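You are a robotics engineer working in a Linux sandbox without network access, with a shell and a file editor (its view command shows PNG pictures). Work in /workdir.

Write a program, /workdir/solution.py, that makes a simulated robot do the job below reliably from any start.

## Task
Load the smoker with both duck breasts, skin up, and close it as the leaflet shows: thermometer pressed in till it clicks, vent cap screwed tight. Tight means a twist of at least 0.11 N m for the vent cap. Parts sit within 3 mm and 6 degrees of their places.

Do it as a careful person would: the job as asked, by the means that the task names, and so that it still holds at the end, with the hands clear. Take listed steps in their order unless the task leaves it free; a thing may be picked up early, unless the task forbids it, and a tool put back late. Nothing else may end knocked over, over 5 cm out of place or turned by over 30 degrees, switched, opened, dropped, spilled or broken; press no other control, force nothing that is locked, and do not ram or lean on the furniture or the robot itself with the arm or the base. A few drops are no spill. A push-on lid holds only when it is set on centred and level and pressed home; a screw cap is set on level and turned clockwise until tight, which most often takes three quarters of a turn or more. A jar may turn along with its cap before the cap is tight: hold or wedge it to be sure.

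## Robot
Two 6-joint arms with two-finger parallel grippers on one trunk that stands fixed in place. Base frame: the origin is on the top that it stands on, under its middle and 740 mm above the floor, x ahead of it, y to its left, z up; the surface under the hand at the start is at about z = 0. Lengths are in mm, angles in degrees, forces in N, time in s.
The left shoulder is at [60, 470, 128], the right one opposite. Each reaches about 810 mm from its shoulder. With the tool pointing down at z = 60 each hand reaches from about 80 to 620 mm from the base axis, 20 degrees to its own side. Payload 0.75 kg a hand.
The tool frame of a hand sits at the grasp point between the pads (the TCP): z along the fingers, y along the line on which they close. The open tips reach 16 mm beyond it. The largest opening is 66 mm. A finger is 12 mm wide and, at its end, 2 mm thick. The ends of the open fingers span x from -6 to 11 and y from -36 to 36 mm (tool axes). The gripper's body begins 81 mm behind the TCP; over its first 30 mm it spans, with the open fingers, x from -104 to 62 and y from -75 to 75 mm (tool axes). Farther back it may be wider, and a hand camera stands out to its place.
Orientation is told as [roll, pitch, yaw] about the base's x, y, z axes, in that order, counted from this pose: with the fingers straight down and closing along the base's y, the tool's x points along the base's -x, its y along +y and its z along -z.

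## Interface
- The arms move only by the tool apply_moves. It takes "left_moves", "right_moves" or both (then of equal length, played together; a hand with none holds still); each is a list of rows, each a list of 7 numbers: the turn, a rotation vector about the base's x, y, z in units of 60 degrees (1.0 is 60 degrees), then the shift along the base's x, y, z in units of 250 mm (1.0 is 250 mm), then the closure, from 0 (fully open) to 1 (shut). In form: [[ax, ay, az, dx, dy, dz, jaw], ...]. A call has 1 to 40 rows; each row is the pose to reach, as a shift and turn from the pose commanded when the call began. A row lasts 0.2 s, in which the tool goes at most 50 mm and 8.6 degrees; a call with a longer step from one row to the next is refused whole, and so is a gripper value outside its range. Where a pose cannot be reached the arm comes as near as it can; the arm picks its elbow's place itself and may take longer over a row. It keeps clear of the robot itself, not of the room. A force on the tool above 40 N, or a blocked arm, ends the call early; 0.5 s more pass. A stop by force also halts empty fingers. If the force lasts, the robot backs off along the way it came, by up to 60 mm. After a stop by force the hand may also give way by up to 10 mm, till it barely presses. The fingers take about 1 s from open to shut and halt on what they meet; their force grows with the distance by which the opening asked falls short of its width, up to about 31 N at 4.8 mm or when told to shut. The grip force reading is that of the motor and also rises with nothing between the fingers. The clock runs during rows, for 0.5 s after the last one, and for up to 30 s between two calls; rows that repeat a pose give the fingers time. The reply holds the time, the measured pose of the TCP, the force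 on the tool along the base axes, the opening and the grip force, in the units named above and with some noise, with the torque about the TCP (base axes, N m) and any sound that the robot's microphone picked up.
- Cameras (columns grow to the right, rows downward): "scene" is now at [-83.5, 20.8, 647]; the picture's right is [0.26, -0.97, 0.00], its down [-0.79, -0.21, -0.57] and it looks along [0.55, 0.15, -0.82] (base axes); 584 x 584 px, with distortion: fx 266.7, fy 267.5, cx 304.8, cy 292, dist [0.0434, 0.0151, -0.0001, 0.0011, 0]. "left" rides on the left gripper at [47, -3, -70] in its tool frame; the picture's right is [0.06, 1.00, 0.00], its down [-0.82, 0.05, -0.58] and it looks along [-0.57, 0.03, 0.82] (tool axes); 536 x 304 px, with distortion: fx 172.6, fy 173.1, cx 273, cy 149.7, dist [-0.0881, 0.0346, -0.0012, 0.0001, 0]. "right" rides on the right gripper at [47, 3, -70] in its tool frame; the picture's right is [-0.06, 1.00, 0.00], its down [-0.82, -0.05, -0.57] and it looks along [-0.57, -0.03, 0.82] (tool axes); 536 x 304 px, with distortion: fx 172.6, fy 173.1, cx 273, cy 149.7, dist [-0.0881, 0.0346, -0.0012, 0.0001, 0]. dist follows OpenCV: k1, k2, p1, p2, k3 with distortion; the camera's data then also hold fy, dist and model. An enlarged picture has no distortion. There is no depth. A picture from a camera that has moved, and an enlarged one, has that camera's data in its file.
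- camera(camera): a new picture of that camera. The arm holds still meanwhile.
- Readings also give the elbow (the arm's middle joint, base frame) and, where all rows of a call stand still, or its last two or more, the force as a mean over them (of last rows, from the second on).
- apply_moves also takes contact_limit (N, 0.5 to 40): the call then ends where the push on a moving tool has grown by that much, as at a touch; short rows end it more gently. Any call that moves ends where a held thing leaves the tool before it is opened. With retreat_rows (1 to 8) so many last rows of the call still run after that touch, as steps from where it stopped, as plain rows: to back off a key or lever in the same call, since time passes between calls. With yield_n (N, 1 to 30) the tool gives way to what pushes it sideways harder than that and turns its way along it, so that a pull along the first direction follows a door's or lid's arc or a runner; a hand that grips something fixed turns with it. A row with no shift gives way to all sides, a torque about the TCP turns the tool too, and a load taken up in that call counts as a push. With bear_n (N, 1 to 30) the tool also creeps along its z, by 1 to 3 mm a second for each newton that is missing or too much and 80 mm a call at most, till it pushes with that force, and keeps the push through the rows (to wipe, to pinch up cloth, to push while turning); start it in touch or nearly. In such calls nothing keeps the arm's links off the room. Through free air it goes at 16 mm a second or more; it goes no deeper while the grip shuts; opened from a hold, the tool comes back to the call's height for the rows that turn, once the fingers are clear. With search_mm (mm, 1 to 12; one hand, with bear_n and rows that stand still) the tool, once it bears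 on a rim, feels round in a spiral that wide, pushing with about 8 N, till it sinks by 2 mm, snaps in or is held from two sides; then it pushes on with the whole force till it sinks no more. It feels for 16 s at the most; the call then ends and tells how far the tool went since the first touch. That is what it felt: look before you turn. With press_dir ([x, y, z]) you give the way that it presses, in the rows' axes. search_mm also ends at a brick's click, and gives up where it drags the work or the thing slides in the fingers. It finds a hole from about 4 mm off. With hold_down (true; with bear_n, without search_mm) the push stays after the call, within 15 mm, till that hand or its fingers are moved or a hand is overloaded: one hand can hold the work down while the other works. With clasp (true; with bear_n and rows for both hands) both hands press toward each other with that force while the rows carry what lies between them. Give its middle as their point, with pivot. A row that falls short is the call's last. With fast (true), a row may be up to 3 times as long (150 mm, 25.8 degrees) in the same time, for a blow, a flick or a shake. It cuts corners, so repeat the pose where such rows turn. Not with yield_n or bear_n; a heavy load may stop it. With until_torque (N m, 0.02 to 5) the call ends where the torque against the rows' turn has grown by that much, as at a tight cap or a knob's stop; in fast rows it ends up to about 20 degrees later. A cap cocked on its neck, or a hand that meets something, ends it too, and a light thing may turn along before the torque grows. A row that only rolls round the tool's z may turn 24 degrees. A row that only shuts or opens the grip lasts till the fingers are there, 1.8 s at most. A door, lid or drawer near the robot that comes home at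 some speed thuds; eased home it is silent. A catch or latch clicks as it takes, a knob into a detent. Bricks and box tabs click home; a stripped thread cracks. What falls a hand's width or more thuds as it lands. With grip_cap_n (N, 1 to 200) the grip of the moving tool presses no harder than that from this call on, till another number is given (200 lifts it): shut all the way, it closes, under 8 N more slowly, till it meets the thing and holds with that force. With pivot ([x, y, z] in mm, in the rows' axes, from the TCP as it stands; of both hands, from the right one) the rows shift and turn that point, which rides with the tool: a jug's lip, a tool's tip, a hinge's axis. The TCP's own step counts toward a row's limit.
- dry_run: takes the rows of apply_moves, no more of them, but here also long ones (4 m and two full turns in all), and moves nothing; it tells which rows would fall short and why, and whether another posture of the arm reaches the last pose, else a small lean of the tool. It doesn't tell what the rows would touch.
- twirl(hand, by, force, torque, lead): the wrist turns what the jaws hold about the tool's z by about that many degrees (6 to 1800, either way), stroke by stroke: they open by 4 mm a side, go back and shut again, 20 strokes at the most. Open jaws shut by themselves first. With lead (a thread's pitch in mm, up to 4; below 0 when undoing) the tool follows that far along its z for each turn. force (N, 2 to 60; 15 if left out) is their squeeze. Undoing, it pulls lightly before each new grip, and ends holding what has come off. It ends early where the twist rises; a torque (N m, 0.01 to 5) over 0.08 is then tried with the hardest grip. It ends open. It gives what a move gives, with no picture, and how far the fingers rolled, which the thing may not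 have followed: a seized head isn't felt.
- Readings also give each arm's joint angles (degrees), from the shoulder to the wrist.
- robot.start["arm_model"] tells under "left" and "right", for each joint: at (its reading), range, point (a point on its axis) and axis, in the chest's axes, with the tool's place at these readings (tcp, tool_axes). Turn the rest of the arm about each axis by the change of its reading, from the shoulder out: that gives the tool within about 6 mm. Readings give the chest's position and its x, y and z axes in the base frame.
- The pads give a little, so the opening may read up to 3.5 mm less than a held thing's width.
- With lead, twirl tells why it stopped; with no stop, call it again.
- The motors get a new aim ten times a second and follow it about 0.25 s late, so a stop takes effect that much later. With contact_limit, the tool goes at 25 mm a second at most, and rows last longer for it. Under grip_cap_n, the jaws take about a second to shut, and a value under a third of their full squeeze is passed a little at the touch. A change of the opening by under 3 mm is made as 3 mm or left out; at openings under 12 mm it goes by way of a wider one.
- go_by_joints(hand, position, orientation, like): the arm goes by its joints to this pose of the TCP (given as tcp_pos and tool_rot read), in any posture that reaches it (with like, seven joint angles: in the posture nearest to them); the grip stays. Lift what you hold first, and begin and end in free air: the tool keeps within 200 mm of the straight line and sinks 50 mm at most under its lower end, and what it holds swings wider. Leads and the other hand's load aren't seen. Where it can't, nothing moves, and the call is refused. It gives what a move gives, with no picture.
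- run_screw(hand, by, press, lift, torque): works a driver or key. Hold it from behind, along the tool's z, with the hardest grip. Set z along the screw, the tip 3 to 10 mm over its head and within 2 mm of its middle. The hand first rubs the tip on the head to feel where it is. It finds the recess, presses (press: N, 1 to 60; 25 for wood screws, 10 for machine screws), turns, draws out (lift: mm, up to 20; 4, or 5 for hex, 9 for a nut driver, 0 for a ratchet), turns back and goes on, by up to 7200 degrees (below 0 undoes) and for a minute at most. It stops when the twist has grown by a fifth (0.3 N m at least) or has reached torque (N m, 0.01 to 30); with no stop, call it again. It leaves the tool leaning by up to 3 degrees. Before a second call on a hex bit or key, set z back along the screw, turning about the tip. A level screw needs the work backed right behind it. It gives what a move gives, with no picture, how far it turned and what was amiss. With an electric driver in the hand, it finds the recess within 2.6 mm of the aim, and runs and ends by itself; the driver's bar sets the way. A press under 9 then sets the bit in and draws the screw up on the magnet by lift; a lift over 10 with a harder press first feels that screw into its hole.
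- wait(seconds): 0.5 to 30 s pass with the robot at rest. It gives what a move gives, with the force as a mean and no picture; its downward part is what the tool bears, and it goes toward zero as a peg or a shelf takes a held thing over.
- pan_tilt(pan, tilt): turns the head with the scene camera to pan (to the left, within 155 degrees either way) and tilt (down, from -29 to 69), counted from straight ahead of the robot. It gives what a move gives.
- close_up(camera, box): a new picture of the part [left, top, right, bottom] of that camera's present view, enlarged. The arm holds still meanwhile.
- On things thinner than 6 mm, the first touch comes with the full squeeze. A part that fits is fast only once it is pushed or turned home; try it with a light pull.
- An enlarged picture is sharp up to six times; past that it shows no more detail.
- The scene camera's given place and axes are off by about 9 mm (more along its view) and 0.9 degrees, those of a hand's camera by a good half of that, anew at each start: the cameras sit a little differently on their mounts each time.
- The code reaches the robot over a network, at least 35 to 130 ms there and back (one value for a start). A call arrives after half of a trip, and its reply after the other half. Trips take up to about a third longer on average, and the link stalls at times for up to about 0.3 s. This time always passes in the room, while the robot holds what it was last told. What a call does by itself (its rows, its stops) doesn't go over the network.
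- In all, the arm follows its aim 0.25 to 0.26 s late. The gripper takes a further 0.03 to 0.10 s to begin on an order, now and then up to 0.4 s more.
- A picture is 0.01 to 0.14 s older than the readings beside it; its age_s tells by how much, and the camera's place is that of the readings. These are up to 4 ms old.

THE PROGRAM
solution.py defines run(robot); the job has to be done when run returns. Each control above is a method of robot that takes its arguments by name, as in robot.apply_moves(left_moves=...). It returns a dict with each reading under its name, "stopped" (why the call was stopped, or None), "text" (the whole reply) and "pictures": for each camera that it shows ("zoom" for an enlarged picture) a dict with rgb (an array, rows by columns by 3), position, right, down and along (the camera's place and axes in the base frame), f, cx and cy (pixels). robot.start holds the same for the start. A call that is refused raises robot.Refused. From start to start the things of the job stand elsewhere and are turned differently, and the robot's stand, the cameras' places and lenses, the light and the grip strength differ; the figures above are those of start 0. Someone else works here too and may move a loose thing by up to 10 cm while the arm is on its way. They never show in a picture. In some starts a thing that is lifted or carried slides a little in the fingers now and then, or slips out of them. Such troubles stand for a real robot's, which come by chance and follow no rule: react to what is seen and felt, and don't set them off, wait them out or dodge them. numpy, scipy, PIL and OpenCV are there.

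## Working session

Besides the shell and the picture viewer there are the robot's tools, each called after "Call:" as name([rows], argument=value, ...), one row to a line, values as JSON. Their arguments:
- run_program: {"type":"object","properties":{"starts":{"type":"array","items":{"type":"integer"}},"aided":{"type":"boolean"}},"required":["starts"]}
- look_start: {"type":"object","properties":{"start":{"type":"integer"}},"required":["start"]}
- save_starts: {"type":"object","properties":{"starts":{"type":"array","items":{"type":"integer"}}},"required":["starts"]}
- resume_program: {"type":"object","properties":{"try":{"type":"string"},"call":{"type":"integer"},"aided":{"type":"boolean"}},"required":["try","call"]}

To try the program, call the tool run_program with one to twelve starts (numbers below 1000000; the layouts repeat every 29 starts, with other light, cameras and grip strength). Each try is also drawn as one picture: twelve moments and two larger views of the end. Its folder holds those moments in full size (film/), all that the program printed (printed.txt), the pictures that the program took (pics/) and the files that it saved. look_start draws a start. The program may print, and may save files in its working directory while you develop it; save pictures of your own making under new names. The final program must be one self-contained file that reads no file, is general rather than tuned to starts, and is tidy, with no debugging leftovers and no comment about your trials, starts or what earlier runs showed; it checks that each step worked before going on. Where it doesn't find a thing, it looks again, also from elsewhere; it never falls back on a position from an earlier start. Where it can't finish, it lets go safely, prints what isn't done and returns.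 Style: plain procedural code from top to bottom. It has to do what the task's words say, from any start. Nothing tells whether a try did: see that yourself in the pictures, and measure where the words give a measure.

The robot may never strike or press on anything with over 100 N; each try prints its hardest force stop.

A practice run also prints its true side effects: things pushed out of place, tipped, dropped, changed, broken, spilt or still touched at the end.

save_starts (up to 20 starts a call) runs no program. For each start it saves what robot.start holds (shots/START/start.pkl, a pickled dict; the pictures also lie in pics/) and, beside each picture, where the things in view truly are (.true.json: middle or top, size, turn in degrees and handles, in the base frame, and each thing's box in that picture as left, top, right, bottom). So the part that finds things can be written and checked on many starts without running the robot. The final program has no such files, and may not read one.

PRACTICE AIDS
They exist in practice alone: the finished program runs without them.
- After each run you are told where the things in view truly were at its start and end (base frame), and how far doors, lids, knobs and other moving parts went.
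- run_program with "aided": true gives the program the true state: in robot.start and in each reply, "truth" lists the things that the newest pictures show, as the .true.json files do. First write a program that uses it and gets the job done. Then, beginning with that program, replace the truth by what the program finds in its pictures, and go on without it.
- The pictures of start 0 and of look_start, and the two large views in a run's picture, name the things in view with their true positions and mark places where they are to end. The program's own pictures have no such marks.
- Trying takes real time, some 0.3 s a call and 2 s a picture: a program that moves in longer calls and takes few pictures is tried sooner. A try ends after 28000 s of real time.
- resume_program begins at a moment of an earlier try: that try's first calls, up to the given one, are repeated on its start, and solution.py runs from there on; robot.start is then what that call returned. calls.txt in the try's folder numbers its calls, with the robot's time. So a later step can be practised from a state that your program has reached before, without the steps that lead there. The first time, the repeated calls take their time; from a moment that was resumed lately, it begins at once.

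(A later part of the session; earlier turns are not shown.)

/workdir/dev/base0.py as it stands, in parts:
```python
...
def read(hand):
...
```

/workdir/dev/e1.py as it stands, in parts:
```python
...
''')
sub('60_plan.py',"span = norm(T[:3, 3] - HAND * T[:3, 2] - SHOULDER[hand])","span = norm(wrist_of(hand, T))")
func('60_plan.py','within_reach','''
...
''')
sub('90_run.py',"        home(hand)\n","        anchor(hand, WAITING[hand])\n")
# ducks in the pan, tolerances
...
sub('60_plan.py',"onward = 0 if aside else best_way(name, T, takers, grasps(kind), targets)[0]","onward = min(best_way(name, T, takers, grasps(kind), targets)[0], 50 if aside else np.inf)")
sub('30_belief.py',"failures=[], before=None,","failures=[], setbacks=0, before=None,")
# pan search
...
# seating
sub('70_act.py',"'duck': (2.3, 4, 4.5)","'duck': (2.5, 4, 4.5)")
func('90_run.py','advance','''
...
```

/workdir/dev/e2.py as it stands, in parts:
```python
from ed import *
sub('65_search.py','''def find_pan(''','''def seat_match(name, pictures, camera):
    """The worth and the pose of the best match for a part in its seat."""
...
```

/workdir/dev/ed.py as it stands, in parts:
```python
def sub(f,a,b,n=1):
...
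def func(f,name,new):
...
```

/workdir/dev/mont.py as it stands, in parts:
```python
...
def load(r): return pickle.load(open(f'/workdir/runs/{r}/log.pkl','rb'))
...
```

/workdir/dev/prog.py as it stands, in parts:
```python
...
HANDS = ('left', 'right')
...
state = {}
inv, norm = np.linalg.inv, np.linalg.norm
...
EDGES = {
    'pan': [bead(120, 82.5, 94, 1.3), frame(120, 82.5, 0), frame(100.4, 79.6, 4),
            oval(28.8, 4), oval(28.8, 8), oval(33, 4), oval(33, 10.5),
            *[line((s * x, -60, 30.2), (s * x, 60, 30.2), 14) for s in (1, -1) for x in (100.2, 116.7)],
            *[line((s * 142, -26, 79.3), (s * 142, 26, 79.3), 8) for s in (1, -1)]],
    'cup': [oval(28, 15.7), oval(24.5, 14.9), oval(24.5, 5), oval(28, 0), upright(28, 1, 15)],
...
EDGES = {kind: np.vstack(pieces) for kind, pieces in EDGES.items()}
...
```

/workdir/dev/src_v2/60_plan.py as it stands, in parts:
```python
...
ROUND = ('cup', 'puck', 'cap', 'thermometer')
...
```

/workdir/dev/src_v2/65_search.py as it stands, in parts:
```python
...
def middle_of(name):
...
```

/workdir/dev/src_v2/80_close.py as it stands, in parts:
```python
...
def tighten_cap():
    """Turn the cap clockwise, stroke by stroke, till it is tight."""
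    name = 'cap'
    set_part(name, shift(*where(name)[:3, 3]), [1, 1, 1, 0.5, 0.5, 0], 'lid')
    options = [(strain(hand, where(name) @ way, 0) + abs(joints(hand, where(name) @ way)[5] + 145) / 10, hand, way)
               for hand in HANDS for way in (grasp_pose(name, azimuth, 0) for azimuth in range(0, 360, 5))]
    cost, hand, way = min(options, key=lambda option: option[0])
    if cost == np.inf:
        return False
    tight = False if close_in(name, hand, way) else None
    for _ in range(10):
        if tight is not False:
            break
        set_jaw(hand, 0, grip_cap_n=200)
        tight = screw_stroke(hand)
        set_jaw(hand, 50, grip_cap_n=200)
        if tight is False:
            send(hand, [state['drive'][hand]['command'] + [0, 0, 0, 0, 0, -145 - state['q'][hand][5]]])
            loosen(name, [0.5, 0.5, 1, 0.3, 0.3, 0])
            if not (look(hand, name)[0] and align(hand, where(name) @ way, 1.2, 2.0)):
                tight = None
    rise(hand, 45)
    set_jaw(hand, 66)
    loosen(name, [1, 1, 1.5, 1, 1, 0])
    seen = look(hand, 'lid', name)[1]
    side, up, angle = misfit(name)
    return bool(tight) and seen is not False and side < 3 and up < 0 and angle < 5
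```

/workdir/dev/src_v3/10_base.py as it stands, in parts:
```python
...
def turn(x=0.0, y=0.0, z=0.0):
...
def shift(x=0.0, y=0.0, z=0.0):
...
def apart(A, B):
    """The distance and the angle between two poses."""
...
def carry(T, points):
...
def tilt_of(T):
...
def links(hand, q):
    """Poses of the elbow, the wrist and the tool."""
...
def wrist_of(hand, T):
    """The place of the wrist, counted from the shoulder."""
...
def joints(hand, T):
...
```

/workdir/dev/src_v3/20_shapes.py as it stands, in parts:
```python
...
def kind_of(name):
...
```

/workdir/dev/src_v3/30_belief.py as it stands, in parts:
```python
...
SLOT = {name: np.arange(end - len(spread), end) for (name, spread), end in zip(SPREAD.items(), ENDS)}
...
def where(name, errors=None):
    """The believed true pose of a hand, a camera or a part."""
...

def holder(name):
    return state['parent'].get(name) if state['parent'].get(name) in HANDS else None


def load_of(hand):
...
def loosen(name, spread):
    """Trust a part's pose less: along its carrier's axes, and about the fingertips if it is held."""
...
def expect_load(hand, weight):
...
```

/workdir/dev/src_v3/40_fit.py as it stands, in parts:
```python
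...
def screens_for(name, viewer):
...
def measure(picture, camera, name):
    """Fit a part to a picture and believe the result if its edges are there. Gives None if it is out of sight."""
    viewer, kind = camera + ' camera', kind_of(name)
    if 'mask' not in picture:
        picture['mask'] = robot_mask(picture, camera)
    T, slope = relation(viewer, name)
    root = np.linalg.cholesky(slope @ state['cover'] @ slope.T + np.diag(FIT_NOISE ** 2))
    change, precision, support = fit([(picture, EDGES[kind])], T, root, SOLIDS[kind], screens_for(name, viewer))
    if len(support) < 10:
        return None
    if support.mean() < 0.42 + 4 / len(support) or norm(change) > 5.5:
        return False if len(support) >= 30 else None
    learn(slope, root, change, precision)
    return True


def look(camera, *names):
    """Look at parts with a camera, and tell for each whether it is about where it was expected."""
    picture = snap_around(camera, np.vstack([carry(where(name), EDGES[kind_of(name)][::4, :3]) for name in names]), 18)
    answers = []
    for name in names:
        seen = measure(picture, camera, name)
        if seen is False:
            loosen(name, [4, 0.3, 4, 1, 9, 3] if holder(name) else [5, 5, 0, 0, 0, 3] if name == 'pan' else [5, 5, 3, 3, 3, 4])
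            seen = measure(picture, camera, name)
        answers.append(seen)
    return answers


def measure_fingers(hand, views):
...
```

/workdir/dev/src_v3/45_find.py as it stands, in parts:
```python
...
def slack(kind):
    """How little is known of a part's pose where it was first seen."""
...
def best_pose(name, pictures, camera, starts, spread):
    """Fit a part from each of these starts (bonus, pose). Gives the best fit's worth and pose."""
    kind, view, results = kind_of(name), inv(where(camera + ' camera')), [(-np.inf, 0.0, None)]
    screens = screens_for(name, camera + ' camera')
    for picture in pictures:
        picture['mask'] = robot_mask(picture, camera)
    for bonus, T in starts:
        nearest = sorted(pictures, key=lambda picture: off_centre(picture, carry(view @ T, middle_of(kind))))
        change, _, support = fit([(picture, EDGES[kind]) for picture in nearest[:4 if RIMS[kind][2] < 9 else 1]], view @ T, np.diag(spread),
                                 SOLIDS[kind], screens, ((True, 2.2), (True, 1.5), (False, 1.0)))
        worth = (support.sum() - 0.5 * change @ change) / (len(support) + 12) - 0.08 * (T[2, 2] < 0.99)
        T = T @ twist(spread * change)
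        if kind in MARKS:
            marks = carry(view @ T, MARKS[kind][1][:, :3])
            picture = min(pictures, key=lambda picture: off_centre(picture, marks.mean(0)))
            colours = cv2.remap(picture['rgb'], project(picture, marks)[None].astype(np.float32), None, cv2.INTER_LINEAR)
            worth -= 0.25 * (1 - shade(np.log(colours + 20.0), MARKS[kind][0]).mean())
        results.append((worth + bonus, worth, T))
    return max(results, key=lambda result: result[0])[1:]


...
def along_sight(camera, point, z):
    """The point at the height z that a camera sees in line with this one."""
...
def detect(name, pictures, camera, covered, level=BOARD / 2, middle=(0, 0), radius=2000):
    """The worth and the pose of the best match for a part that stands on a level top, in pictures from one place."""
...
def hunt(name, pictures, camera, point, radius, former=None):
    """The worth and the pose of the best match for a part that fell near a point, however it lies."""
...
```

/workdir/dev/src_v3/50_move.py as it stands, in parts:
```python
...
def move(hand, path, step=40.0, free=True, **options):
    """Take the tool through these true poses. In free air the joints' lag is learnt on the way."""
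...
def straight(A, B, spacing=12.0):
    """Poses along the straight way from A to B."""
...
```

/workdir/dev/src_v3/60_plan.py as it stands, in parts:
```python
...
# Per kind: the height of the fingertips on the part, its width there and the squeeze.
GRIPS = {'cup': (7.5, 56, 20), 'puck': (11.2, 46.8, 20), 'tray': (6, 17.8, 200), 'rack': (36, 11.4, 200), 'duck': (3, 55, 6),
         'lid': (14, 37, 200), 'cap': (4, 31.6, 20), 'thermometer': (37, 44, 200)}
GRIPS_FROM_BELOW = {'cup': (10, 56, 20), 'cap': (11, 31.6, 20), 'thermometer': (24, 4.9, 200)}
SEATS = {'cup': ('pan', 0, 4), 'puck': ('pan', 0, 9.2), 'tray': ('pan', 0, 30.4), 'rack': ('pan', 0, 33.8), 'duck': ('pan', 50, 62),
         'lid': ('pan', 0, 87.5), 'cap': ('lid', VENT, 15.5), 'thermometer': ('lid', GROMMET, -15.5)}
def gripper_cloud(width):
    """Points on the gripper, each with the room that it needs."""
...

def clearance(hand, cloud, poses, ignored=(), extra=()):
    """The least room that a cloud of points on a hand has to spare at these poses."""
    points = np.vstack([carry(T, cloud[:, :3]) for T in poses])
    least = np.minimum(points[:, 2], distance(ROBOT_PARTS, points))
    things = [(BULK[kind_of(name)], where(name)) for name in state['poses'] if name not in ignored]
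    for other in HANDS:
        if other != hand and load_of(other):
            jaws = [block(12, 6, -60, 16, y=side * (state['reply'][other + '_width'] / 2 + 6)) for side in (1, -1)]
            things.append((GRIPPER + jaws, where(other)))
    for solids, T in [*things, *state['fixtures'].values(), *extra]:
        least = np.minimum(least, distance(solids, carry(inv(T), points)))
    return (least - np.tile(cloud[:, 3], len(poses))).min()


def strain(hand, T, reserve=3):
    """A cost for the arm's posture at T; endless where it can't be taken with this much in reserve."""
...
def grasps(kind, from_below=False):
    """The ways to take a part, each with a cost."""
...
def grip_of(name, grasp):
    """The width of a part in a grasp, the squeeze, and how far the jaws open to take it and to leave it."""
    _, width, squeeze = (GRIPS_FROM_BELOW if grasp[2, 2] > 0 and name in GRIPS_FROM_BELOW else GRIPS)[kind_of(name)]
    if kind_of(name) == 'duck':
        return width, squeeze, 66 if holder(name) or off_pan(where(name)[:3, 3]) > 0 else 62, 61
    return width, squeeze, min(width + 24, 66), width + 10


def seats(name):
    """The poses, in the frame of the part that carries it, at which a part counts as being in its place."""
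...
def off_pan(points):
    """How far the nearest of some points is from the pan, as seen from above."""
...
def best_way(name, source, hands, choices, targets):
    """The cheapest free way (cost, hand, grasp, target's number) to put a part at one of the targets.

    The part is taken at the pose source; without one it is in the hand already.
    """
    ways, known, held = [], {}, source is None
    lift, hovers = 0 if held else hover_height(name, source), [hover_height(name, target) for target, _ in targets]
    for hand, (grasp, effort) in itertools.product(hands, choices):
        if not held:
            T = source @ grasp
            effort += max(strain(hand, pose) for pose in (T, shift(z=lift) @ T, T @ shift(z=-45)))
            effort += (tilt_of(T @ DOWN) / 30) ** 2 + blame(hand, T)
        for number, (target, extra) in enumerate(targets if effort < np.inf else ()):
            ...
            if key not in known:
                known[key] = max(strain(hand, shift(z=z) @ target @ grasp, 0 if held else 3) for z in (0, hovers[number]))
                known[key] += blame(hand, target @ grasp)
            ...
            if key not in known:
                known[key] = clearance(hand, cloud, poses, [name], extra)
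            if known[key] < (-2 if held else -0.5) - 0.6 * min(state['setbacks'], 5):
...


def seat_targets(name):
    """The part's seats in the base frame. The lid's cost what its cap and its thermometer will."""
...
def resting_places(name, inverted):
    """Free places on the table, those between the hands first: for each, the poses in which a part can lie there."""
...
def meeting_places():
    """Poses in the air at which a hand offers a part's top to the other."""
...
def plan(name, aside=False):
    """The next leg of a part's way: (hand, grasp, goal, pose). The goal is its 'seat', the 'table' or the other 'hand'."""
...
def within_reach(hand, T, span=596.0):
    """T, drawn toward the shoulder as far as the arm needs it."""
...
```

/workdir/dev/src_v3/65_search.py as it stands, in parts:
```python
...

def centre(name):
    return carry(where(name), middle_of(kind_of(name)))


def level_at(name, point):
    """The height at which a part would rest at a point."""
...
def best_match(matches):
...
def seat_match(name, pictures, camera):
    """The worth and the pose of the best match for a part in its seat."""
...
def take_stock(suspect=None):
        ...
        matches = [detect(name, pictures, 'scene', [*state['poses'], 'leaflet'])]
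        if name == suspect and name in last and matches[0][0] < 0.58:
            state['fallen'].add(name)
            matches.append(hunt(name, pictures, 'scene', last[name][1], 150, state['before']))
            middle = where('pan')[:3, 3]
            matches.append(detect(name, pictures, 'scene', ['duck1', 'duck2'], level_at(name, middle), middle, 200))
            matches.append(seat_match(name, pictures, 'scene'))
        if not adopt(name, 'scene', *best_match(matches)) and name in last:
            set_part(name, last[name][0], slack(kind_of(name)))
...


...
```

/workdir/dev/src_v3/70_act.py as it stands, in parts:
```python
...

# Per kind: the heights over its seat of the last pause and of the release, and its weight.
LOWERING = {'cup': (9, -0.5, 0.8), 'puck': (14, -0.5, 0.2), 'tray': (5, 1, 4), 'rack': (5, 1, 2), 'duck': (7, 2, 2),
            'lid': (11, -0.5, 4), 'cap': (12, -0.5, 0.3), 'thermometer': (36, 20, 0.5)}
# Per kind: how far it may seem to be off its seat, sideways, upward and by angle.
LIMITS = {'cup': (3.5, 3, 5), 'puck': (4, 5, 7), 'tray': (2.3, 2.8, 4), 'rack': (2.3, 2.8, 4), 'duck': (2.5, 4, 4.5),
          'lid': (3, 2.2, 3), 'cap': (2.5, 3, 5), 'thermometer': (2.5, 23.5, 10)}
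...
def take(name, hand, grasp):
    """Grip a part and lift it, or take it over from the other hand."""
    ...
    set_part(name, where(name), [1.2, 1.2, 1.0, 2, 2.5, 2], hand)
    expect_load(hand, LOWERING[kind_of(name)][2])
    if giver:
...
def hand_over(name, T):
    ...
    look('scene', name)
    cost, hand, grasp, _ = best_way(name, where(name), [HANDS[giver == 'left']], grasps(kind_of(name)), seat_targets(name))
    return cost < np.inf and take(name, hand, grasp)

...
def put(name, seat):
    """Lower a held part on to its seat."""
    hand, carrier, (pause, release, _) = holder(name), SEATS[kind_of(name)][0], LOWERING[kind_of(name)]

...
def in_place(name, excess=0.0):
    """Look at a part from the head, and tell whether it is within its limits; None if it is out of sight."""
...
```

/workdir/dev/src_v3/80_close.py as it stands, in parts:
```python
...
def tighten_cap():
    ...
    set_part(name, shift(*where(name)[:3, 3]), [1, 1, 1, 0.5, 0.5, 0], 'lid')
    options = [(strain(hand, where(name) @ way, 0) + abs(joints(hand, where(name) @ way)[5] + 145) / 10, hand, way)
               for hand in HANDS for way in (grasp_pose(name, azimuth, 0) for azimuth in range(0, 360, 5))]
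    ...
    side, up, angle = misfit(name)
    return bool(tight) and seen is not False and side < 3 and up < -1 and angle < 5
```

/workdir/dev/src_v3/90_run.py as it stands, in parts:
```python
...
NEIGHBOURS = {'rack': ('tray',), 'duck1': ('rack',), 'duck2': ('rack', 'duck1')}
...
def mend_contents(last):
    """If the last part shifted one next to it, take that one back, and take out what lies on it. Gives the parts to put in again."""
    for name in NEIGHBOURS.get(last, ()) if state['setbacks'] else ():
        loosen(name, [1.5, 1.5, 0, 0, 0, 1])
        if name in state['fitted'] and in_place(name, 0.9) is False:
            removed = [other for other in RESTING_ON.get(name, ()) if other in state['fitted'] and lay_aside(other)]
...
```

View /workdir/view/a.png

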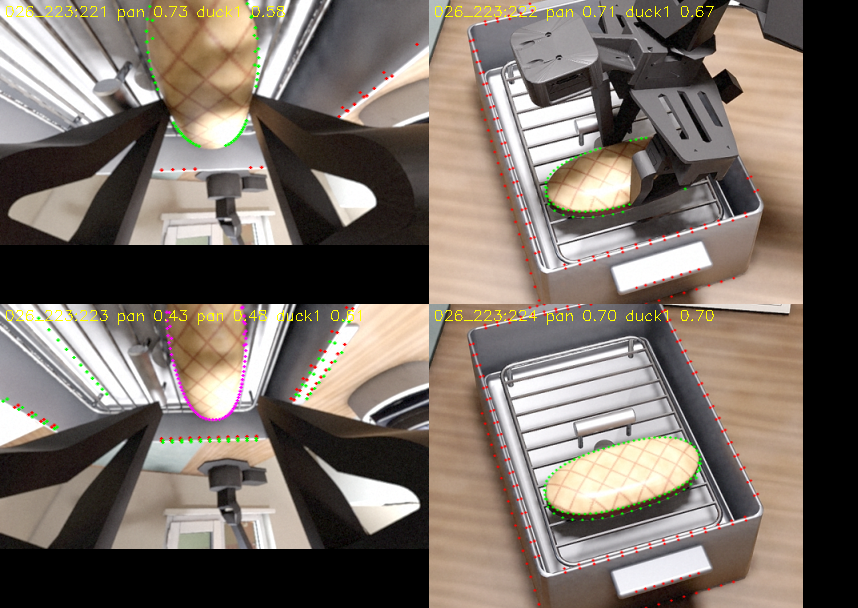

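```bash
cd /workdir/dev; cat > t15.py <<'E'
from off import *
import glob,re
W=[]
for d in sorted(glob.glob('/workdir/runs/02[456]_*')):
    L=open(d+'/log.txt').read().split('\n')
    for i,l in enumerate(L):
        if re.search(r'jaw . 0 -> 5[0-4]\.',l) and 'duck' in ''.join(L[i-3:i]): W.append(float(l.split('-> ')[1].split()[0]))
        if 'left the tool' in l:
            pl=[x for x in L[:i] if 'PLAN' in x][-1]; tk=[x for x in L[:i] if 'CLOSE_IN' in x][-1]
            tr=[x for x in L[i:] if 'TRUE '+pl.split()[2][:4] in x][:2 if 'duck' in pl else 1]
            print(d[-12:],l[:7],l.split('row')[1][:4],pl[:42],'| gripped',tk[:6],'|',[x.split('TRUE ')[1].split('|')[0] for x in tr])
print(np.percentile(W,[0,10,50,90,100]),len(W))
E
python t15.py; grep -h "jaw . 0 ->" ../runs/026_start22[1-4]/log.txt | awk '{print $6,$7}' | sort -n | awk '$1>48 && $1<58' | tr '\n' ';'
```

```text
024_start181 [221]    18  [216] PLAN rack left seat lean 1 0.0 0.0 3 | gripped [212]  | ['rack 38.0 50.9 75.0 yaw -171 tilt 8']
024_start184 [298]    8 ( [294] PLAN duck1 right seat lean 0 -50.0 0 | gripped [290]  | ['duck1 -46.7 -1.7 62.0 yaw -1 tilt 0', 'duck2 49.2 -0.8 62.0 yaw 178 tilt 0']
025_start206 [294]    3 ( [288] PLAN duck1 left seat lean 15 -50.0 0 | gripped [285]  | ['duck1 -161.1 -307.6 9.0 yaw 180 tilt 0 ', 'duck2 -162.0 -95.8 0.0 yaw 7 tilt 0 ']
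025_start217 [578]    8 ( [575] PLAN duck2 right seat lean 24 50.0 0 | gripped [572]  | ['duck1 -170.1 -161.2 9.0 yaw 95 tilt 0 ', 'duck2 -49.2 0.9 62.0 yaw -2 tilt 0 ']
025_start220 [161]    5 ( [159] PLAN tray left seat lean 1 0.0 0.0 3 | gripped [156]  | ['tray -160.5 313.1 9.5 yaw -75 tilt 0 ']
026_start226 [636]    6 ( [611] PLAN lid left seat lean 16 0.0 0.0 8 | gripped [632]  | ['lid -263.6 -153.0 4.5 yaw 23 tilt 2 ']
026_start232 [341]    25  [335] PLAN duck2 left seat lean 1 50.0 0.0 | gripped [330]  | ['duck1 138.6 -69.3 45.0 yaw -86 tilt 99 ', 'duck2 -49.1 -0.4 62.0 yaw -2 tilt 0 ']
026_start232 [826]    37  [812] PLAN lid left seat lean 32 0.0 0.0 8 | gripped [749]  | ['lid 271.7 -36.3 11.5 yaw 0 tilt 8 ']
026_start232 [1106]   24  [1100] PLAN thermometer left seat lean 40  | gripped [1096] | ['thermometer 52.2 -70.1 148.0 yaw -45 tilt 180 ']
[51.1 51.4 51.8 52.2 52.6] 84
51.5 F5.8;51.7 F4.7;51.7 F4.9;51.7 F5.0;51.7 F5.3;51.7 F5.6;51.7 F6.0;51.7 F6.5;51.8 F4.6;51.8 F4.8;51.8 F4.9;51.8 F5.8;51.9 F4.4;52.1 F3.1;52.2 F3.8;52.2 F3.8;52.2 F4.6;54.7 F17.4;55.1 F18.8;55.4 F19.2;55.4 F19.3;
```

```bash
cd /workdir/dev; grep -v 'see#\|  off\|  jaw\|    R ' ../runs/026_start232/log.txt | awk -F'[][]' '$2>1085' | cut -c1-150 | head -70; ls ../runs/026_start232 ../runs/026_start232/film; ls ../runs/*.png 2>/dev/null | tail -3
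```

```text
[1096] CLOSE_IN thermometer left True cpu 681
[1100] TAKE thermometer left True cpu 681
[1100] PLAN thermometer left seat lean 40 98.5 0.0 -15.5 45
[1106]   STOP stopped in row 24 (left hand): the held thing left the tool; the commanded pose is now the measured one
[1106] TRAVEL left False
[1106] PUT thermometer False cpu 681
[1112] LOCATE_PAN True cpu 681
[1112]   detect thermometer scene #595 0.19 205.9 -319.3 10.2 yaw -84 tilt 53
[1112]   hunt thermometer scene #595 0.54 261.3 382.8 148.7 yaw 29 tilt 179
[1112]   detect thermometer scene #595 0.58 263.1 384.6 145.8 yaw 174 tilt 179
[1112] TAKE_STOCK thermometer True cpu 690
[1112] RECOVER thermometer True cpu 690
[1112] TRUE thermometer 52.2 -70.1 148.0 yaw -45 tilt 180 | believed 51.1 -70.6 146.8 tilt 179
[1125]   detect thermometer left #607 0.45 263.7 383.6 146.7 yaw 131 tilt 178
[1125]   hunt thermometer left #607 0.44 274.9 379.4 59.4 yaw -0 tilt 15
[1125]   detect thermometer left #608 0.54 262.5 382.7 148.3 yaw -34 tilt 179
[1125]   hunt thermometer left #608 0.55 262.3 382.7 148.5 yaw 147 tilt 179
[1125] INSPECT thermometer True cpu 695
[1125] LOCATE thermometer True cpu 695
[1125] PLAN thermometer none
[1136] LOCATE_PAN True cpu 698
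[1136]   detect thermometer scene #610 0.17 161.9 -327.1 -1.3 yaw -31 tilt 54
[1136]   hunt thermometer scene #610 0.55 261.5 382.9 148.3 yaw 8 tilt 179
[1136]   detect thermometer scene #610 0.58 263.1 384.6 145.8 yaw 178 tilt 179
[1136] TAKE_STOCK thermometer True cpu 706
[1136] RECOVER thermometer True cpu 706
[1136] TRUE thermometer 52.2 -70.1 148.0 yaw -45 tilt 180 | believed 51.2 -70.6 146.9 tilt 179
[1149]   detect thermometer left #622 0.45 263.9 383.5 146.4 yaw 141 tilt 178
[1149]   hunt thermometer left #622 0.44 274.9 379.1 59.3 yaw -0 tilt 15
[1149]   detect thermometer left #623 0.55 262.4 382.4 148.7 yaw -12 tilt 179
[1149]   hunt thermometer left #623 0.56 262.2 382.4 148.9 yaw 174 tilt 179
[1149] INSPECT thermometer True cpu 710
[1149] LOCATE thermometer True cpu 710
[1149] PLAN thermometer none
[1159] LOCATE_PAN True cpu 713
[1159]   detect thermometer scene #625 0.16 222.2 180.2 3.8 yaw -0 tilt 4
[1159]   hunt thermometer scene #625 0.55 261.4 382.8 148.5 yaw 10 tilt 179
[1159]   detect thermometer scene #625 0.58 263.1 384.6 145.8 yaw 176 tilt 179
[1159] TAKE_STOCK thermometer True cpu 721
[1159] RECOVER thermometer True cpu 721
[1159] TRUE thermometer 52.2 -70.1 148.0 yaw -45 tilt 180 | believed 51.2 -70.6 146.9 tilt 179
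[1171]   detect thermometer left #637 0.46 264.0 383.1 146.7 yaw 112 tilt 178
[1171]   hunt thermometer left #637 0.44 275.0 378.0 58.2 yaw -1 tilt 15
[1171]   detect thermometer left #638 0.57 262.4 382.3 148.3 yaw -9 tilt 179
[1171]   hunt thermometer left #638 0.57 262.2 382.3 148.5 yaw 168 tilt 179
[1171] INSPECT thermometer True cpu 725
[1171] LOCATE thermometer True cpu 725
[1171] PLAN thermometer none
[1181] LOCATE_PAN True cpu 728
[1181]   detect thermometer scene #640 0.16 222.0 180.2 3.7 yaw -0 tilt 4
[1181]   hunt thermometer scene #640 0.55 261.6 383.1 148.1 yaw 2 tilt 179
[1181]   detect thermometer scene #640 0.58 263.1 384.6 145.9 yaw 176 tilt 179
[1181] TAKE_STOCK thermometer True cpu 735
[1181] RECOVER thermometer True cpu 735
[1181] TRUE thermometer 52.2 -70.1 148.0 yaw -45 tilt 180 | believed 51.2 -70.7 147.0 tilt 179
[1193]   detect thermometer left #652 0.46 263.6 383.7 146.8 yaw 132 tilt 178
[1193]   hunt thermometer left #652 0.43 274.2 378.8 58.4 yaw -0 tilt 14
[1193]   detect thermometer left #653 0.57 262.2 382.6 148.4 yaw -15 tilt 179
[1193]   hunt thermometer left #653 0.58 262.0 382.6 148.6 yaw 166 tilt 179
[1193] INSPECT thermometer True cpu 739
[1193] LOCATE thermometer True cpu 739
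[1193] PLAN thermometer none
[1202] LOCATE_PAN True cpu 741
[1202]   detect thermometer scene #655 0.20 205.9 -319.3 10.2 yaw -84 tilt 53
[1202]   hunt thermometer scene #655 0.54 261.4 382.8 148.6 yaw 9 tilt 179
[1202]   detect thermometer scene #655 0.58 263.1 384.6 145.9 yaw 175 tilt 179
[1202] TAKE_STOCK thermometer True cpu 748
[1202] RECOVER thermometer True cpu 748
[1202] TRUE thermometer 52.2 -70.1 148.0 yaw -45 tilt 180 | believed 51.3 -70.7 147.0 tilt 179
[1214]   detect thermometer left #667 0.46 263.8 383.6 146.7 yaw 127 tilt 178
../runs/026_start232:
calls.txt
drv.pkl
film
film.png
log.txt
ov
pics
printed.txt
solution.py
state_duck1_411.pkl
state_duck1_451.pkl
state_duck1_489.pkl
state_thermometer_1023.pkl
state_thermometer_1125.pkl
state_thermometer_1149.pkl
state_thermometer_1171.pkl
state_thermometer_1193.pkl
state_thermometer_1214.pkl
state_thermometer_1236.pkl
state_thermometer_1261.pkl
state_thermometer_1286.pkl
state_thermometer_1314.pkl
state_thermometer_1341.pkl
state_thermometer_1368.pkl
views.pkl

../runs/026_start232/film:
00_0s.png
01_44s.png
02_104s.png
03_148s.png
04_211s.png
05_293s.png
06_469s.png
07_662s.png
08_826s.png
09_966s.png
10_1195s.png
11_1391s.png
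```

```bash
cd /workdir/dev; cat > t16.py <<'E'
from off import *
import glob,re,collections
E=collections.defaultdict(list)
for d in sorted(glob.glob('/workdir/runs/%s_*'%sys.argv[1])):
    L=open(d+'/log.txt').read().split('\n')
    for i,l in enumerate(L):
        if 'SEATED' in l:
            n=l.split()[2]; rel=[x for x in L[:i] if ' off '+n in x]
            j=max(k for k in range(i) if 'PUT '+n in L[k]); held=[x for x in L[:j] if ' off '+n in x][-1].split('xy ')[1].split()[:2]
            c=[]
            for x in L[i+1:i+3]:
                if 'TRUE '+n[:4] in x and 'believed ' in x:
                    w=x.split(); t=np.array(w[3:6],float); b=np.array(x.split('believed ')[1].split()[:3],float); c.append((norm(t-b),t,b,float(w[7])))
            if c:
                _,t,b,yaw=min(c,key=lambda e:e[0]); seat=np.array([round(t[0]/50)*50 if 'duck' in n else 0,0])
                if n in('cap','thermometer'): continue
                E[kind_of(n)].append(np.r_[t[:2]-seat,(b-t)[:2],np.array(held,float)-t[:2],(yaw+90)%180-90])
for k,v in E.items():
    v=np.array(v); r=norm(v[:,:2],axis=1)
    print(k,len(v),'true off pct50/90/max',np.percentile(r,[50,90,100]).round(1),'| true mean',v[:,:2].mean(0).round(1),'sd',v[:,:2].std(0).round(1),'| est err',v[:,2:4].mean(0).round(1),v[:,2:4].std(0).round(1),'| held err',v[:,4:6].mean(0).round(1),v[:,4:6].std(0).round(1),'| yaw',v[:,6].mean().round(1),v[:,6].std().round(1))
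E
python t16.py '02[56]'
```

```text
cup 24 true off pct50/90/max [1.  1.4 1.4] | true mean [-0.1  0.1] sd [0.8 0.6] | est err [-0.3 -0.1] [0.6 0.9] | held err [-0.2 -0.1] [0.8 0.8] | yaw -0.8 46.1
puck 25 true off pct50/90/max [1.  2.1 2.9] | true mean [ 0.2 -0.5] sd [0.9 1. ] | est err [-0.7  0.1] [1.1 1.2] | held err [-0.2  0.1] [1.1 1.7] | yaw -2.2 46.0
tray 29 true off pct50/90/max [1.4 2.1 2.8] | true mean [ 0.4 -0.3] sd [1.2 0.8] | est err [-0.2 -0. ] [0.6 0.5] | held err [-0.4  0.2] [1.1 0.9] | yaw -0.2 0.5
rack 30 true off pct50/90/max [1.  1.4 3.2] | true mean [-0.3 -0.1] sd [0.9 0.8] | est err [ 0.4 -0. ] [0.7 0.7] | held err [0.4 0.1] [0.7 0.7] | yaw -0.2 0.4
duck 53 true off pct50/90/max [1.3 2.3 4.4] | true mean [0.1 0.1] sd [1.1 1.2] | est err [ 0. -0.] [0.5 0.7] | held err [-0.  -0.1] [1.1 1.2] | yaw -1.8 0.6
lid 21 true off pct50/90/max [1.  1.4 1.4] | true mean [ 0.3 -0. ] sd [0.6 0.8] | est err [-0.5 -0.1] [0.8 0.7] | held err [-0.2  0.1] [0.6 0.6] | yaw 0.0 0.2
```

```bash
cd /workdir/dev; cat > e3.py <<'E'
from ed import *
# fit leniency, no lasting doubt after a look that failed twice
sub('40_fit.py',"if support.mean() < 0.42 + 4 / len(support) or norm(change) > 5.5:","if support.mean() < (0.35 if norm(change) < 1.3 and tight else 0.42) + 4 / len(support) or norm(change) > 5.5:")
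sub('40_fit.py',"    if len(support) < 10:\n        return None\n","    tight = norm(root[:2]) < 2.5\n    if len(support) < 10:\n        return None\n")
sub('40_fit.py',"""        if seen is False:
            loosen(name, [4, 0.3, 4, 1, 9, 3] if holder(name) else [5, 5, 0, 0, 0, 3] if name == 'pan' else [5, 5, 3, 3, 3, 4])
            seen = measure(picture, camera, name)
""","""        if seen is False:
            cover = state['cover'].copy()
            loosen(name, [4, 0.3, 4, 1, 9, 3] if holder(name) else [5, 5, 0, 0, 0, 3] if name == 'pan' else [5, 5, 3, 3, 3, 4])
            seen = measure(picture, camera, name)
            if not (seen or holder(name)):
                state['cover'] = cover
""")
# a duck is not its twin
sub('45_find.py',"""        results.append((worth + bonus, worth, T))
""","""        if all(norm(along_sight(camera, carry(T, middle_of(kind)), twin[2]) - twin) > 15 for twin in twins):
            results.append((worth + bonus, worth, T))
""")
sub('45_find.py',"""    screens = screens_for(name, camera + ' camera')
    for picture in pictures:
        picture['mask']""","""    screens = screens_for(name, camera + ' camera')
    twins = [centre(other) for other in state['poses'] if other != name and kind_of(other) == kind]
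    for picture in pictures:
        picture['mask']""")
sub('65_search.py',"""def centre(name):
    return carry(where(name), middle_of(kind_of(name)))


""","")
sub('30_belief.py',"def holder(name):","""def centre(name):
    return carry(where(name), middle_of(kind_of(name)))


def holder(name):""")
sub('65_search.py',"""        if name == suspect and name in last and matches[0][0] < 0.58:
            state['fallen'].add(name)
            matches.append(hunt(name, pictures, 'scene', last[name][1], 150, state['before']))
            middle = where('pan')[:3, 3]
            matches.append(detect(name, pictures, 'scene', ['duck1', 'duck2'], level_at(name, middle), middle, 200))
            matches.append(seat_match(name, pictures, 'scene'))
""","""        if name == suspect and name in last:
            matches += [best_pose(name, pictures, 'scene', [(0, last[name][0])], slack(kind_of(name))), seat_match(name, pictures, 'scene')]
            if name in state['fallen'] or best_match(matches)[0] < 0.58:
                state['fallen'].add(name)
                middle = where('pan')[:3, 3]
                matches.append(hunt(name, pictures, 'scene', last[name][1], 150, state['before']))
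                matches.append(detect(name, pictures, 'scene', ['duck1', 'duck2'], level_at(name, middle), middle, 200))
""")
# planning
sub('60_plan.py',"'duck': (3, 55, 6)","'duck': (5, 53, 6)")
sub('60_plan.py',"66 if holder(name) or off_pan(where(name)[:3, 3]) > 0 else 62, 61","66 if holder(name) or off_pan(where(name)[:3, 3]) > 0 else 61, 57.5")
sub('60_plan.py','''def clearance(hand, cloud, poses, ignored=(), extra=()):
    """The least room that a cloud of points on a hand has to spare at these poses."""''','''def clearance(hand, cloud, poses, ignored=(), extra=()):
    """The room that a cloud of points on a hand has to spare at each of these poses."""''')
sub('60_plan.py',"return (least - np.tile(cloud[:, 3], len(poses))).min()","return (least.reshape(len(poses), -1) - cloud[:, 3]).min(1)")
sub('60_plan.py',"known[key] = clearance(hand, cloud, poses, [name], extra)","known[key] = clearance(hand, cloud, poses, [name], extra).min()")
func('60_plan.py','strain','''def strain(hand, T, weight=0.0, reserve=3):
    """A cost for the arm's posture at T under a load; endless where it can't be taken with this much in reserve."""
    span = norm(wrist_of(hand, T))
    if not 170 < span < 600 - 2 * reserve:
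        return np.inf
    q = joints(hand, T) - state['errors'][SLOT[hand][:6]]
    spare = np.minimum(q - [-143, -103, 12, -123, 9, -169], [143, 70, 175, 123, 125, 169] - q)
    stretch = max(span - 560 + 6 * weight, 0) / (18 - 2 * weight)
    return np.inf if spare.min() < reserve else (np.maximum(18 - spare, 0) ** 2).sum() / 100 + stretch ** 2 + abs(q[5]) / 200
''')
sub('60_plan.py',"effort += max(strain(hand, pose) for pose in (T, shift(z=lift) @ T, T @ shift(z=-45)))","effort += max(strain(hand, pose, weight) for pose in (T, shift(z=lift) @ T, T @ shift(z=-45)))")
sub('60_plan.py',"@ target @ grasp, 0 if held else 3) for z","@ target @ grasp, weight, 0 if held else 3) for z")
sub('60_plan.py',"ways, known, held = [], {}, source is None","ways, known, held, weight = [], {}, source is None, WEIGHTS[kind_of(name)]")
sub('60_plan.py',"SEATS = {","WEIGHTS = {'cup': 0.8, 'puck': 0.2, 'tray': 4, 'rack': 2, 'duck': 2, 'lid': 4, 'cap': 0.3, 'thermometer': 0.5}\nSEATS = {")
sub('70_act.py',"""# Per kind: the heights over its seat of the last pause and of the release, and its weight.
LOWERING = {'cup': (9, -0.5, 0.8), 'puck': (14, -0.5, 0.2), 'tray': (5, 1, 4), 'rack': (5, 1, 2), 'duck': (7, 2, 2),
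            'lid': (11, -0.5, 4), 'cap': (12, -0.5, 0.3), 'thermometer': (36, 20, 0.5)}""","""# Per kind: the heights over its seat of the last pause and of the release.
LOWERING = {'cup': (9, -0.5), 'puck': (14, -0.5), 'tray': (5, 1), 'rack': (5, 1), 'duck': (7, 2),
            'lid': (11, -0.5), 'cap': (12, -0.5), 'thermometer': (36, 20)}""")
sub('70_act.py',"expect_load(hand, LOWERING[kind_of(name)][2])","expect_load(hand, WEIGHTS[kind_of(name)])")
sub('70_act.py',"(pause, release, _) =","(pause, release) =")
sub('70_act.py',"'tray': (2.3, 2.8, 4), 'rack': (2.3, 2.8, 4), 'duck': (2.5, 4, 4.5)","'tray': (2.2, 2.8, 4), 'rack': (2.2, 2.8, 4), 'duck': (2.2, 4, 3.8)")
sub('80_close.py',"strain(hand, where(name) @ way, 0)","strain(hand, where(name) @ way, reserve=0)")
sub('80_close.py',"up < -1 and","up < 0 and")
func('60_plan.py','plan','''def plan(name, aside=False, taker=None):
    """The next leg of a part's way: (hand, grasp, goal, pose). The goal is its 'seat', the 'table' or the other 'hand'."""
    kind, targets, held = kind_of(name), seat_targets(name), holder(name) and not taker
    inverted = kind in GRIPS_FROM_BELOW and (state['poses'][name][2, 2] > 0 if held else tilt_of(where(name)) > 125)
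    meeting = inverted and not aside
    source, hands = (None, [holder(name)]) if held else (where(name), [taker] if taker else HANDS)
    choices = [(inv(state['poses'][name]), 0)] if held else grasps(kind, inverted)
    cost, hand, grasp, number = (np.inf,) * 4 if inverted or aside else best_way(name, source, hands, choices, targets)
    best = cost, (hand, grasp, 'seat', seats(name)[number]) if cost < np.inf else None
    for count, poses in enumerate(meeting_places() if meeting else resting_places(name, inverted)):
        if best[0] < 12 + 4 * count or count > 40:
            break
        stops = []
        for T in poses:
            takers = [HANDS[int(T[1, 2] < 0)]] if meeting else HANDS
            onward = min(best_way(name, T, takers, grasps(kind), targets)[0], 50 if aside or meeting else np.inf)
            stops += [(shift(z=drop) @ T @ turn(z=spin), onward + 6 + drop) for spin in range(0, 360, 15 if kind in ROUND else 360)
                      for drop in (0, 6)[:1 + bool(held and aside)] if onward < np.inf]
        cost, hand, grasp, number = best_way(name, source, hands, choices, stops)
        if cost < best[0]:
            best = cost, (hand, grasp, 'hand' if meeting else 'table', stops[number][0])
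    return best[1]
''')
sub('70_act.py',"""    cost, hand, grasp, _ = best_way(name, where(name), [HANDS[giver == 'left']], grasps(kind_of(name)), seat_targets(name))
    return cost < np.inf and take(name, hand, grasp)""","""    leg = plan(name, taker=HANDS[giver == 'left'])
    return leg is not None and take(name, *leg[:2])""")
func('60_plan.py','travel','''def draw_in(hand):
    """Bend a stretched arm with its shoulder and elbow working the same way: against each other they read as too large a force."""
    T = where(hand)
    q = joints(hand, T)
    bend = 60 - q[2]
    for change in ([0, -0.6 * bend - 12, -1, 0, 0, 0], [0, 3, bend, 0, 0, 0]):
        wrists = [wrist_of(hand, links(hand, q + share * np.array(change))[2]) for share in (0.5, 1)]
        if not move(hand, [shift(*wrist - wrist_of(hand, T)) @ T for wrist in wrists]):
            return False
        q = q + change
    return True


def travel(hand, goal):
    """Take the tool, with what it holds, to a pose in free air by a way that touches nothing."""
    goal, held, span = within_reach(hand, goal), load_of(hand), norm(wrist_of(hand, where(hand)))
    if span > max(590 - 6 * state['drive'][hand]['weight'], norm(wrist_of(hand, goal)) + 10) and held and not draw_in(hand):
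        return False
    start = where(hand)
    cloud = gripper_cloud(state['reply'][hand + '_width'])[::2]
    for name in held:
        points = carry(inv(start) @ where(name), EDGES[kind_of(name)][::3, :3])
        cloud = np.vstack([cloud, np.c_[points, np.zeros(len(points))]])
    at_ends, routes = clearance(hand, cloud, [start, goal], held), []
    for height, bow in itertools.product((0, 130, 160, 190, 230, 290), (0, 0.5, 1)):
        A, B = (within_reach(hand, shift(z=max(height - T[2, 3], 0)) @ T, max(norm(wrist_of(hand, T)), 565)) for T in (start, goal))
        qa, qb = joints(hand, A), joints(hand, B)
        count = int(max(apart(A, B)[0] / 32, abs(qb - qa).max() / 6)) + 2
        route = straight(start, A, 25) if apart(start, A)[0] > 1 else []
        for s in np.arange(1, count + 1) / count:
            s = s - np.sin(2 * np.pi * s) / 16
            T = links(hand, qa + (qb - qa) * s)[2]
            T[:3, 3] = (A + (B - A) * s)[:3, 3]
            T[0, 3] += bow * np.sin(np.pi * s) * (320 - T[0, 3])
            route.append(within_reach(hand, T, max(norm(wrist_of(hand, A)), norm(wrist_of(hand, B)), 565)))
        route += straight(B, goal, 25) if apart(B, goal)[0] > 1 else []
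        needed = [min(15, *(at_ends - 2 + [0.15 * apart(T, end)[0] for end in (start, goal)])) for T in route]
        routes.append((np.maximum(needed - clearance(hand, cloud, route, held), 0).sum(), route))
        if routes[-1][0] == 0:
            break
    return move(hand, min(routes, key=lambda entry: entry[0])[1], step=48)
''')
sub('90_run.py',"for name in NEIGHBOURS.get(last, ()) if state['setbacks'] else ():","for name in NEIGHBOURS.get(last, ()):")
sub('90_run.py',"in_place(name, 0.9) is False","in_place(name, 0.8) is False")
E
python e3.py && ./build.sh && cat build.sh off.py && grep -n "clearance(" src/*.py | cut -c1-150
```

```text
#!/bin/bash
cd /workdir/dev; cat src/*.py > prog.py
# offline helpers
import os; os.environ['OMP_NUM_THREADS']=os.environ['OPENBLAS_NUM_THREADS']='1'
import sys,pickle,time,types,glob,json
import numpy as np, cv2
import prog as P
from prog import *
from mont import mont,lab,load,load2,pic
np.set_printoptions(precision=1,suppress=True,linewidth=200)
NAMES={'smoker pan':'pan','steel cup':'cup','oak chip puck':'puck','drip tray':'tray','wire rack':'rack','duck breast':'duck','smoker lid':'lid','dial thermometer':'thermometer','vent cap':'cap'}
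def truepose(t,az=None):
    R=turn(z=t['yaw'])
    if t['tilt']>170: R=R@turn(x=180)
    return shift(*t['centre'])@R@shift(z=-t['size'][2]/2)
def truths(tr):
    out={}
    for t in tr:
        n=NAMES.get(t['name'])
        if n=='duck': n='duck2' if 'duck1' in out else 'duck1'
        if n: out[n]=t
    return out
def overlay(p,kind,T,screens=(),im=None,col=(0,0,255),sc=1,g=.7,edges=None):
    if im is None: im=cv2.resize((255*(p['rgb'][:,:,::-1]/255.)**g).astype(np.uint8),None,fx=sc,fy=sc,interpolation=cv2.INTER_CUBIC)
    _,px,_=samples(p,P.EDGES[kind] if edges is None else edges,P.SOLIDS.get(kind,()),screens,T)
    for u in px: cv2.circle(im,tuple(np.round(((u+.5)*sc-.5)*8).astype(int)),8,col,-1,cv2.LINE_AA,3)
    return im
def fake(run):
    s=int(run.split('start')[1]); 
    st=pickle.load(open(f'/workdir/shots/{s%29}/start.pkl','rb'))
    for c in('scene','left','right'):
        j=json.load(open(f'/workdir/runs/{run}/pics/000_{c}.json')); st['pictures'][c].update({k:j[k] for k in('f','cx','cy') if k in j})
    begin(types.SimpleNamespace(start=st)); return st
def enter(p):
    state['reply']=p['r']
    for h in HANDS: note_joints(h,joints(h,read_pose(p['r'],h)))
    if p['cam']=='scene': state['head']=camera_pose(p)
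    else: note_joints(p['cam'],joints(p['cam'],camera_pose(p)@inv(state['mount'][p['cam']])))
def plot(panels,out='a',W=1200,H=170,grid=0.5):
    ims=[]
    for series in panels:
        im=np.full((H,W,3),255,np.uint8); al=np.concatenate([np.ravel(s) for s in series]); lo,hi=np.nanmin(al),np.nanmax(al); lo-=.05*(hi-lo)+1e-6; hi+=.05*(hi-lo)
        Y=lambda v:int(H-(v-lo)/(hi-lo)*H)
        for g in np.arange(np.ceil(lo/grid)*grid,hi,grid): cv2.line(im,(0,Y(g)),(W,Y(g)),(220,220,220)); cv2.putText(im,f'{g:.1f}',(0,Y(g)),0,.35,(0,0,0))
        for s,c in zip(series,[(0,0,0),(0,0,255),(255,0,0),(0,160,0),(200,0,200),(0,150,200)]):
            pts=np.array([(30+(W-40)*i//max(len(s)-1,1),Y(v)) for i,v in enumerate(s)]); cv2.polylines(im,[pts],False,c,1,cv2.LINE_AA)
            for q in pts: cv2.circle(im,tuple(q),2,c,-1)
        im[-1]=0; ims.append(im)
    cv2.imwrite(f'/workdir/view/{out}.png',np.vstack(ims))
src/60_plan.py:25:def clearance(hand, cloud, poses, ignored=(), extra=()):
src/60_plan.py:131:                known[key] = clearance(hand, cloud, poses, [name], extra).min()
src/60_plan.py:166:                if clearance(holder(name), np.c_[points[:, :2], np.full((len(points), 2), [14.1, 0])], [np.eye(4)], [name]) > 14:
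src/60_plan.py:233:    at_ends, routes = clearance(hand, cloud, [start, goal], held), []
src/60_plan.py:247:        routes.append((np.maximum(needed - clearance(hand, cloud, route, held), 0).sum(), route))
src/65_search.py:113:        if clearance(hand, gripper_cloud(66), [T]) > 15:
```

```bash
cd /workdir/dev; ls ../runs/026_start232/pics | sed -n 1,12p; du -sh ../runs/026_start232 ../runs; df -h /workdir | tail -1; cat ../runs/026_start232/pics/005_*.json | head -c 900; echo; cat t_hunt.py | head -30; python -c "
import json; print(json.load(open('/workdir/shots/0/pics/000_scene.true.json'))['things'][:3])"
```

```text
000_left.json
000_left.png
000_right.json
000_right.png
000_scene.json
000_scene.png
004_zoom.json
004_zoom.png
005_zoom.json
005_zoom.png
008_zoom.json
008_zoom.png
325M	../runs/026_start232
7.2G	../runs
/dev/vda        252G  9.5G   72G  12% /
{"position": [216.6, 466.3, 357.7], "right": [-0.0608, 0.9982, 0.0011], "down": [0.8261, 0.0498, 0.5612], "along": [0.5602, 0.035, -0.8276], "f": 435.0, "cx": 269.3, "cy": 155.8, "age_s": 0.107}
from vv import *
r='024_start181'; fake(r)
F=sorted(glob.glob(f'/workdir/runs/{r}/pics/*_zoom.png'),key=lambda f:int(f.split('/')[-1].split('_')[0]))
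def get(no):
    p=json.load(open(F[no-1][:-3]+'json')); p['rgb']=cv2.imread(F[no-1])[:,:,::-1].copy(); return p
old=[get(n) for n in range(9,17)]; V=loadviews(r)
k=[F.index(v['file'])+1 for v in V if v['no']==104][0]; new=[get(n) for n in range(k-8,k)]
print([(round(p['cx']),round(p['cy'])) for p in old],[(round(p['cx']),round(p['cy'])) for p in new])
state['head']=camera_pose(new[0])
for h in HANDS: note_joints(h,joints(h,shift(260,SHOULDER[h][1],290)@DOWN))
v=[v for v in V if v['no']==104][0]; set_part('pan',where('scene camera')@v['T'],[1]*6); print(where('pan')[:3,3])
for former in (old,None):
    t=time.time(); w,T=hunt('rack',new,'scene',where('pan')[:3,3]+[-30,90,50],150,former); d=inv(where('pan'))@T
    print(w,d[:3,3],yaw_of(d),tilt_of(d),time.time()-t)
[{'name': 'smoker pan', 'centre': [319.0, 218.0, 47.0], 'size': [284.0, 165.0, 94.0], 'yaw': -89.0, 'tilt': 0, 'foot_top_z': [0.0, 94.0], 'box': [217, 244, 327, 327]}, {'name': 'steel cup', 'centre': [227.0, 439.0, 17.0], 'size': [56.0, 56.0, 16.0], 'yaw': -53.0, 'tilt': 0, 'foot_top_z': [9.0, 25.0], 'box': [177, 291, 199, 310]}, {'name': 'oak chip puck', 'centre': [381.0, 404.0, 19.0], 'size': [47.0, 47.0, 19.0], 'yaw': 178.0, 'tilt': 0, 'foot_top_z': [9.0, 28.0], 'box': [215, 255, 231, 270]}]
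```

```bash
cd /workdir/dev; (python mock.py exp12 0 2 6 9 15 23 28 5 2>&1 | cut -c1-400)
```

```text
The smoker is loaded and closed.
== 0 394s 549c cpu 15 cup:l0 puc:l0 tra:l0 rac:l0 duc:l8 duc:r0 >140,0 duc:l0 lid:r8 >230,-30 lid:l8 the:l48 cap:l0
== 2 268s 373c cpu 12 cup:l0 puc:l0 tra:l8 rac:l8 duc:l8 duc:r32 lid:r0 >170,0 lid:l8 the:r164
w
    r=g(*a,**k); after(r,*a,**k); return r
  File "/workdir/dev/prog.py", line 1775, in install
    if advance(name):
       ~~~~~~~^^^^^^
  File "/workdir/dev/prog.py", line 1736, in advance
    if not {'seat': put, 'table': set_down, 'hand': hand_over}[goal](name, T):
           ~~~~~~~~~~~~~~~~~~~~~~~~~~~~~~~~~~~~~~~~~~~~~~~~~~~~~~~~~^^^^^^^^^
  File "/workdir/dev/harness.py", line 9, in w
    r=g(*a,**k); after(r,*a,**k); return r
  File "/workdir/dev/prog.py", line 1549, in hand_over
    leg = plan(name, taker=HANDS[giver == 'left'])
  File "/workdir/dev/harness.py", line 9, in w
    r=g(*a,**k); after(r,*a,**k); return r
  File "/workdir/dev/harness.py", line 9, in w
    r=g(*a,**k); after(r,*a,**k); return r
                 ~~~~~^^^^^^^^^^
TypeError: <lambda>() got an unexpected keyword argument 'taker'

[268] END ['cup', 'duck1', 'duck2', 'lid', 'puck', 'rack', 'tray'] cpu 27

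== 6 272s 373c cpu 11 cup:l0 puc:l0 tra:l0 rac:l0 duc:l24 duc:r0 >140,0 duc:l0 lid:l40 the:r164
w
    r=g(*a,**k); after(r,*a,**k); return r
  File "/workdir/dev/prog.py", line 1775, in install
    if advance(name):
       ~~~~~~~^^^^^^
  File "/workdir/dev/prog.py", line 1736, in advance
    if not {'seat': put, 'table': set_down, 'hand': hand_over}[goal](name, T):
           ~~~~~~~~~~~~~~~~~~~~~~~~~~~~~~~~~~~~~~~~~~~~~~~~~~~~~~~~~^^^^^^^^^
  File "/workdir/dev/harness.py", line 9, in w
    r=g(*a,**k); after(r,*a,**k); return r
  File "/workdir/dev/prog.py", line 1549, in hand_over
    leg = plan(name, taker=HANDS[giver == 'left'])
  File "/workdir/dev/harness.py", line 9, in w
    r=g(*a,**k); after(r,*a,**k); return r
  File "/workdir/dev/harness.py", line 9, in w
    r=g(*a,**k); after(r,*a,**k); return r
                 ~~~~~^^^^^^^^^^
TypeError: <lambda>() got an unexpected keyword argument 'taker'

[272] END ['cup', 'duck1', 'duck2', 'lid', 'puck', 'rack', 'tray'] cpu 39

The smoker is loaded and closed.
== 9 363s 526c cpu 13 cup:l0 puc:l0 tra:l0 rac:l0 duc:l16 duc:r16 >110,0 duc:l16 lid:l40 the:r32 cap:l0
The smoker is loaded and closed.
== 15 369s 528c cpu 12 cup:l0 puc:l0 tra:l0 rac:l0 duc:l16 duc:r16 >110,0 duc:l16 lid:l40 the:r32 cap:l0
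The smoker is loaded and closed.
== 23 339s 460c cpu 9 cup:l0 puc:l0 tra:l8 rac:l8 duc:r16 duc:r32 lid:r24 the:r32 cap:r8
The smoker is loaded and closed.
== 28 367s 488c cpu 13 cup:l0 >140,60 cup:r0 puc:l16 tra:l24 rac:l25 duc:r0 duc:r0 lid:r0 the:r8 cap:r0
The smoker is loaded and closed.
== 5 375s 488c cpu 11 cup:l0 >140,60 cup:r0 puc:l24 tra:l32 rac:l31 duc:r0 duc:r0 lid:r0 the:r24 cap:r0
```

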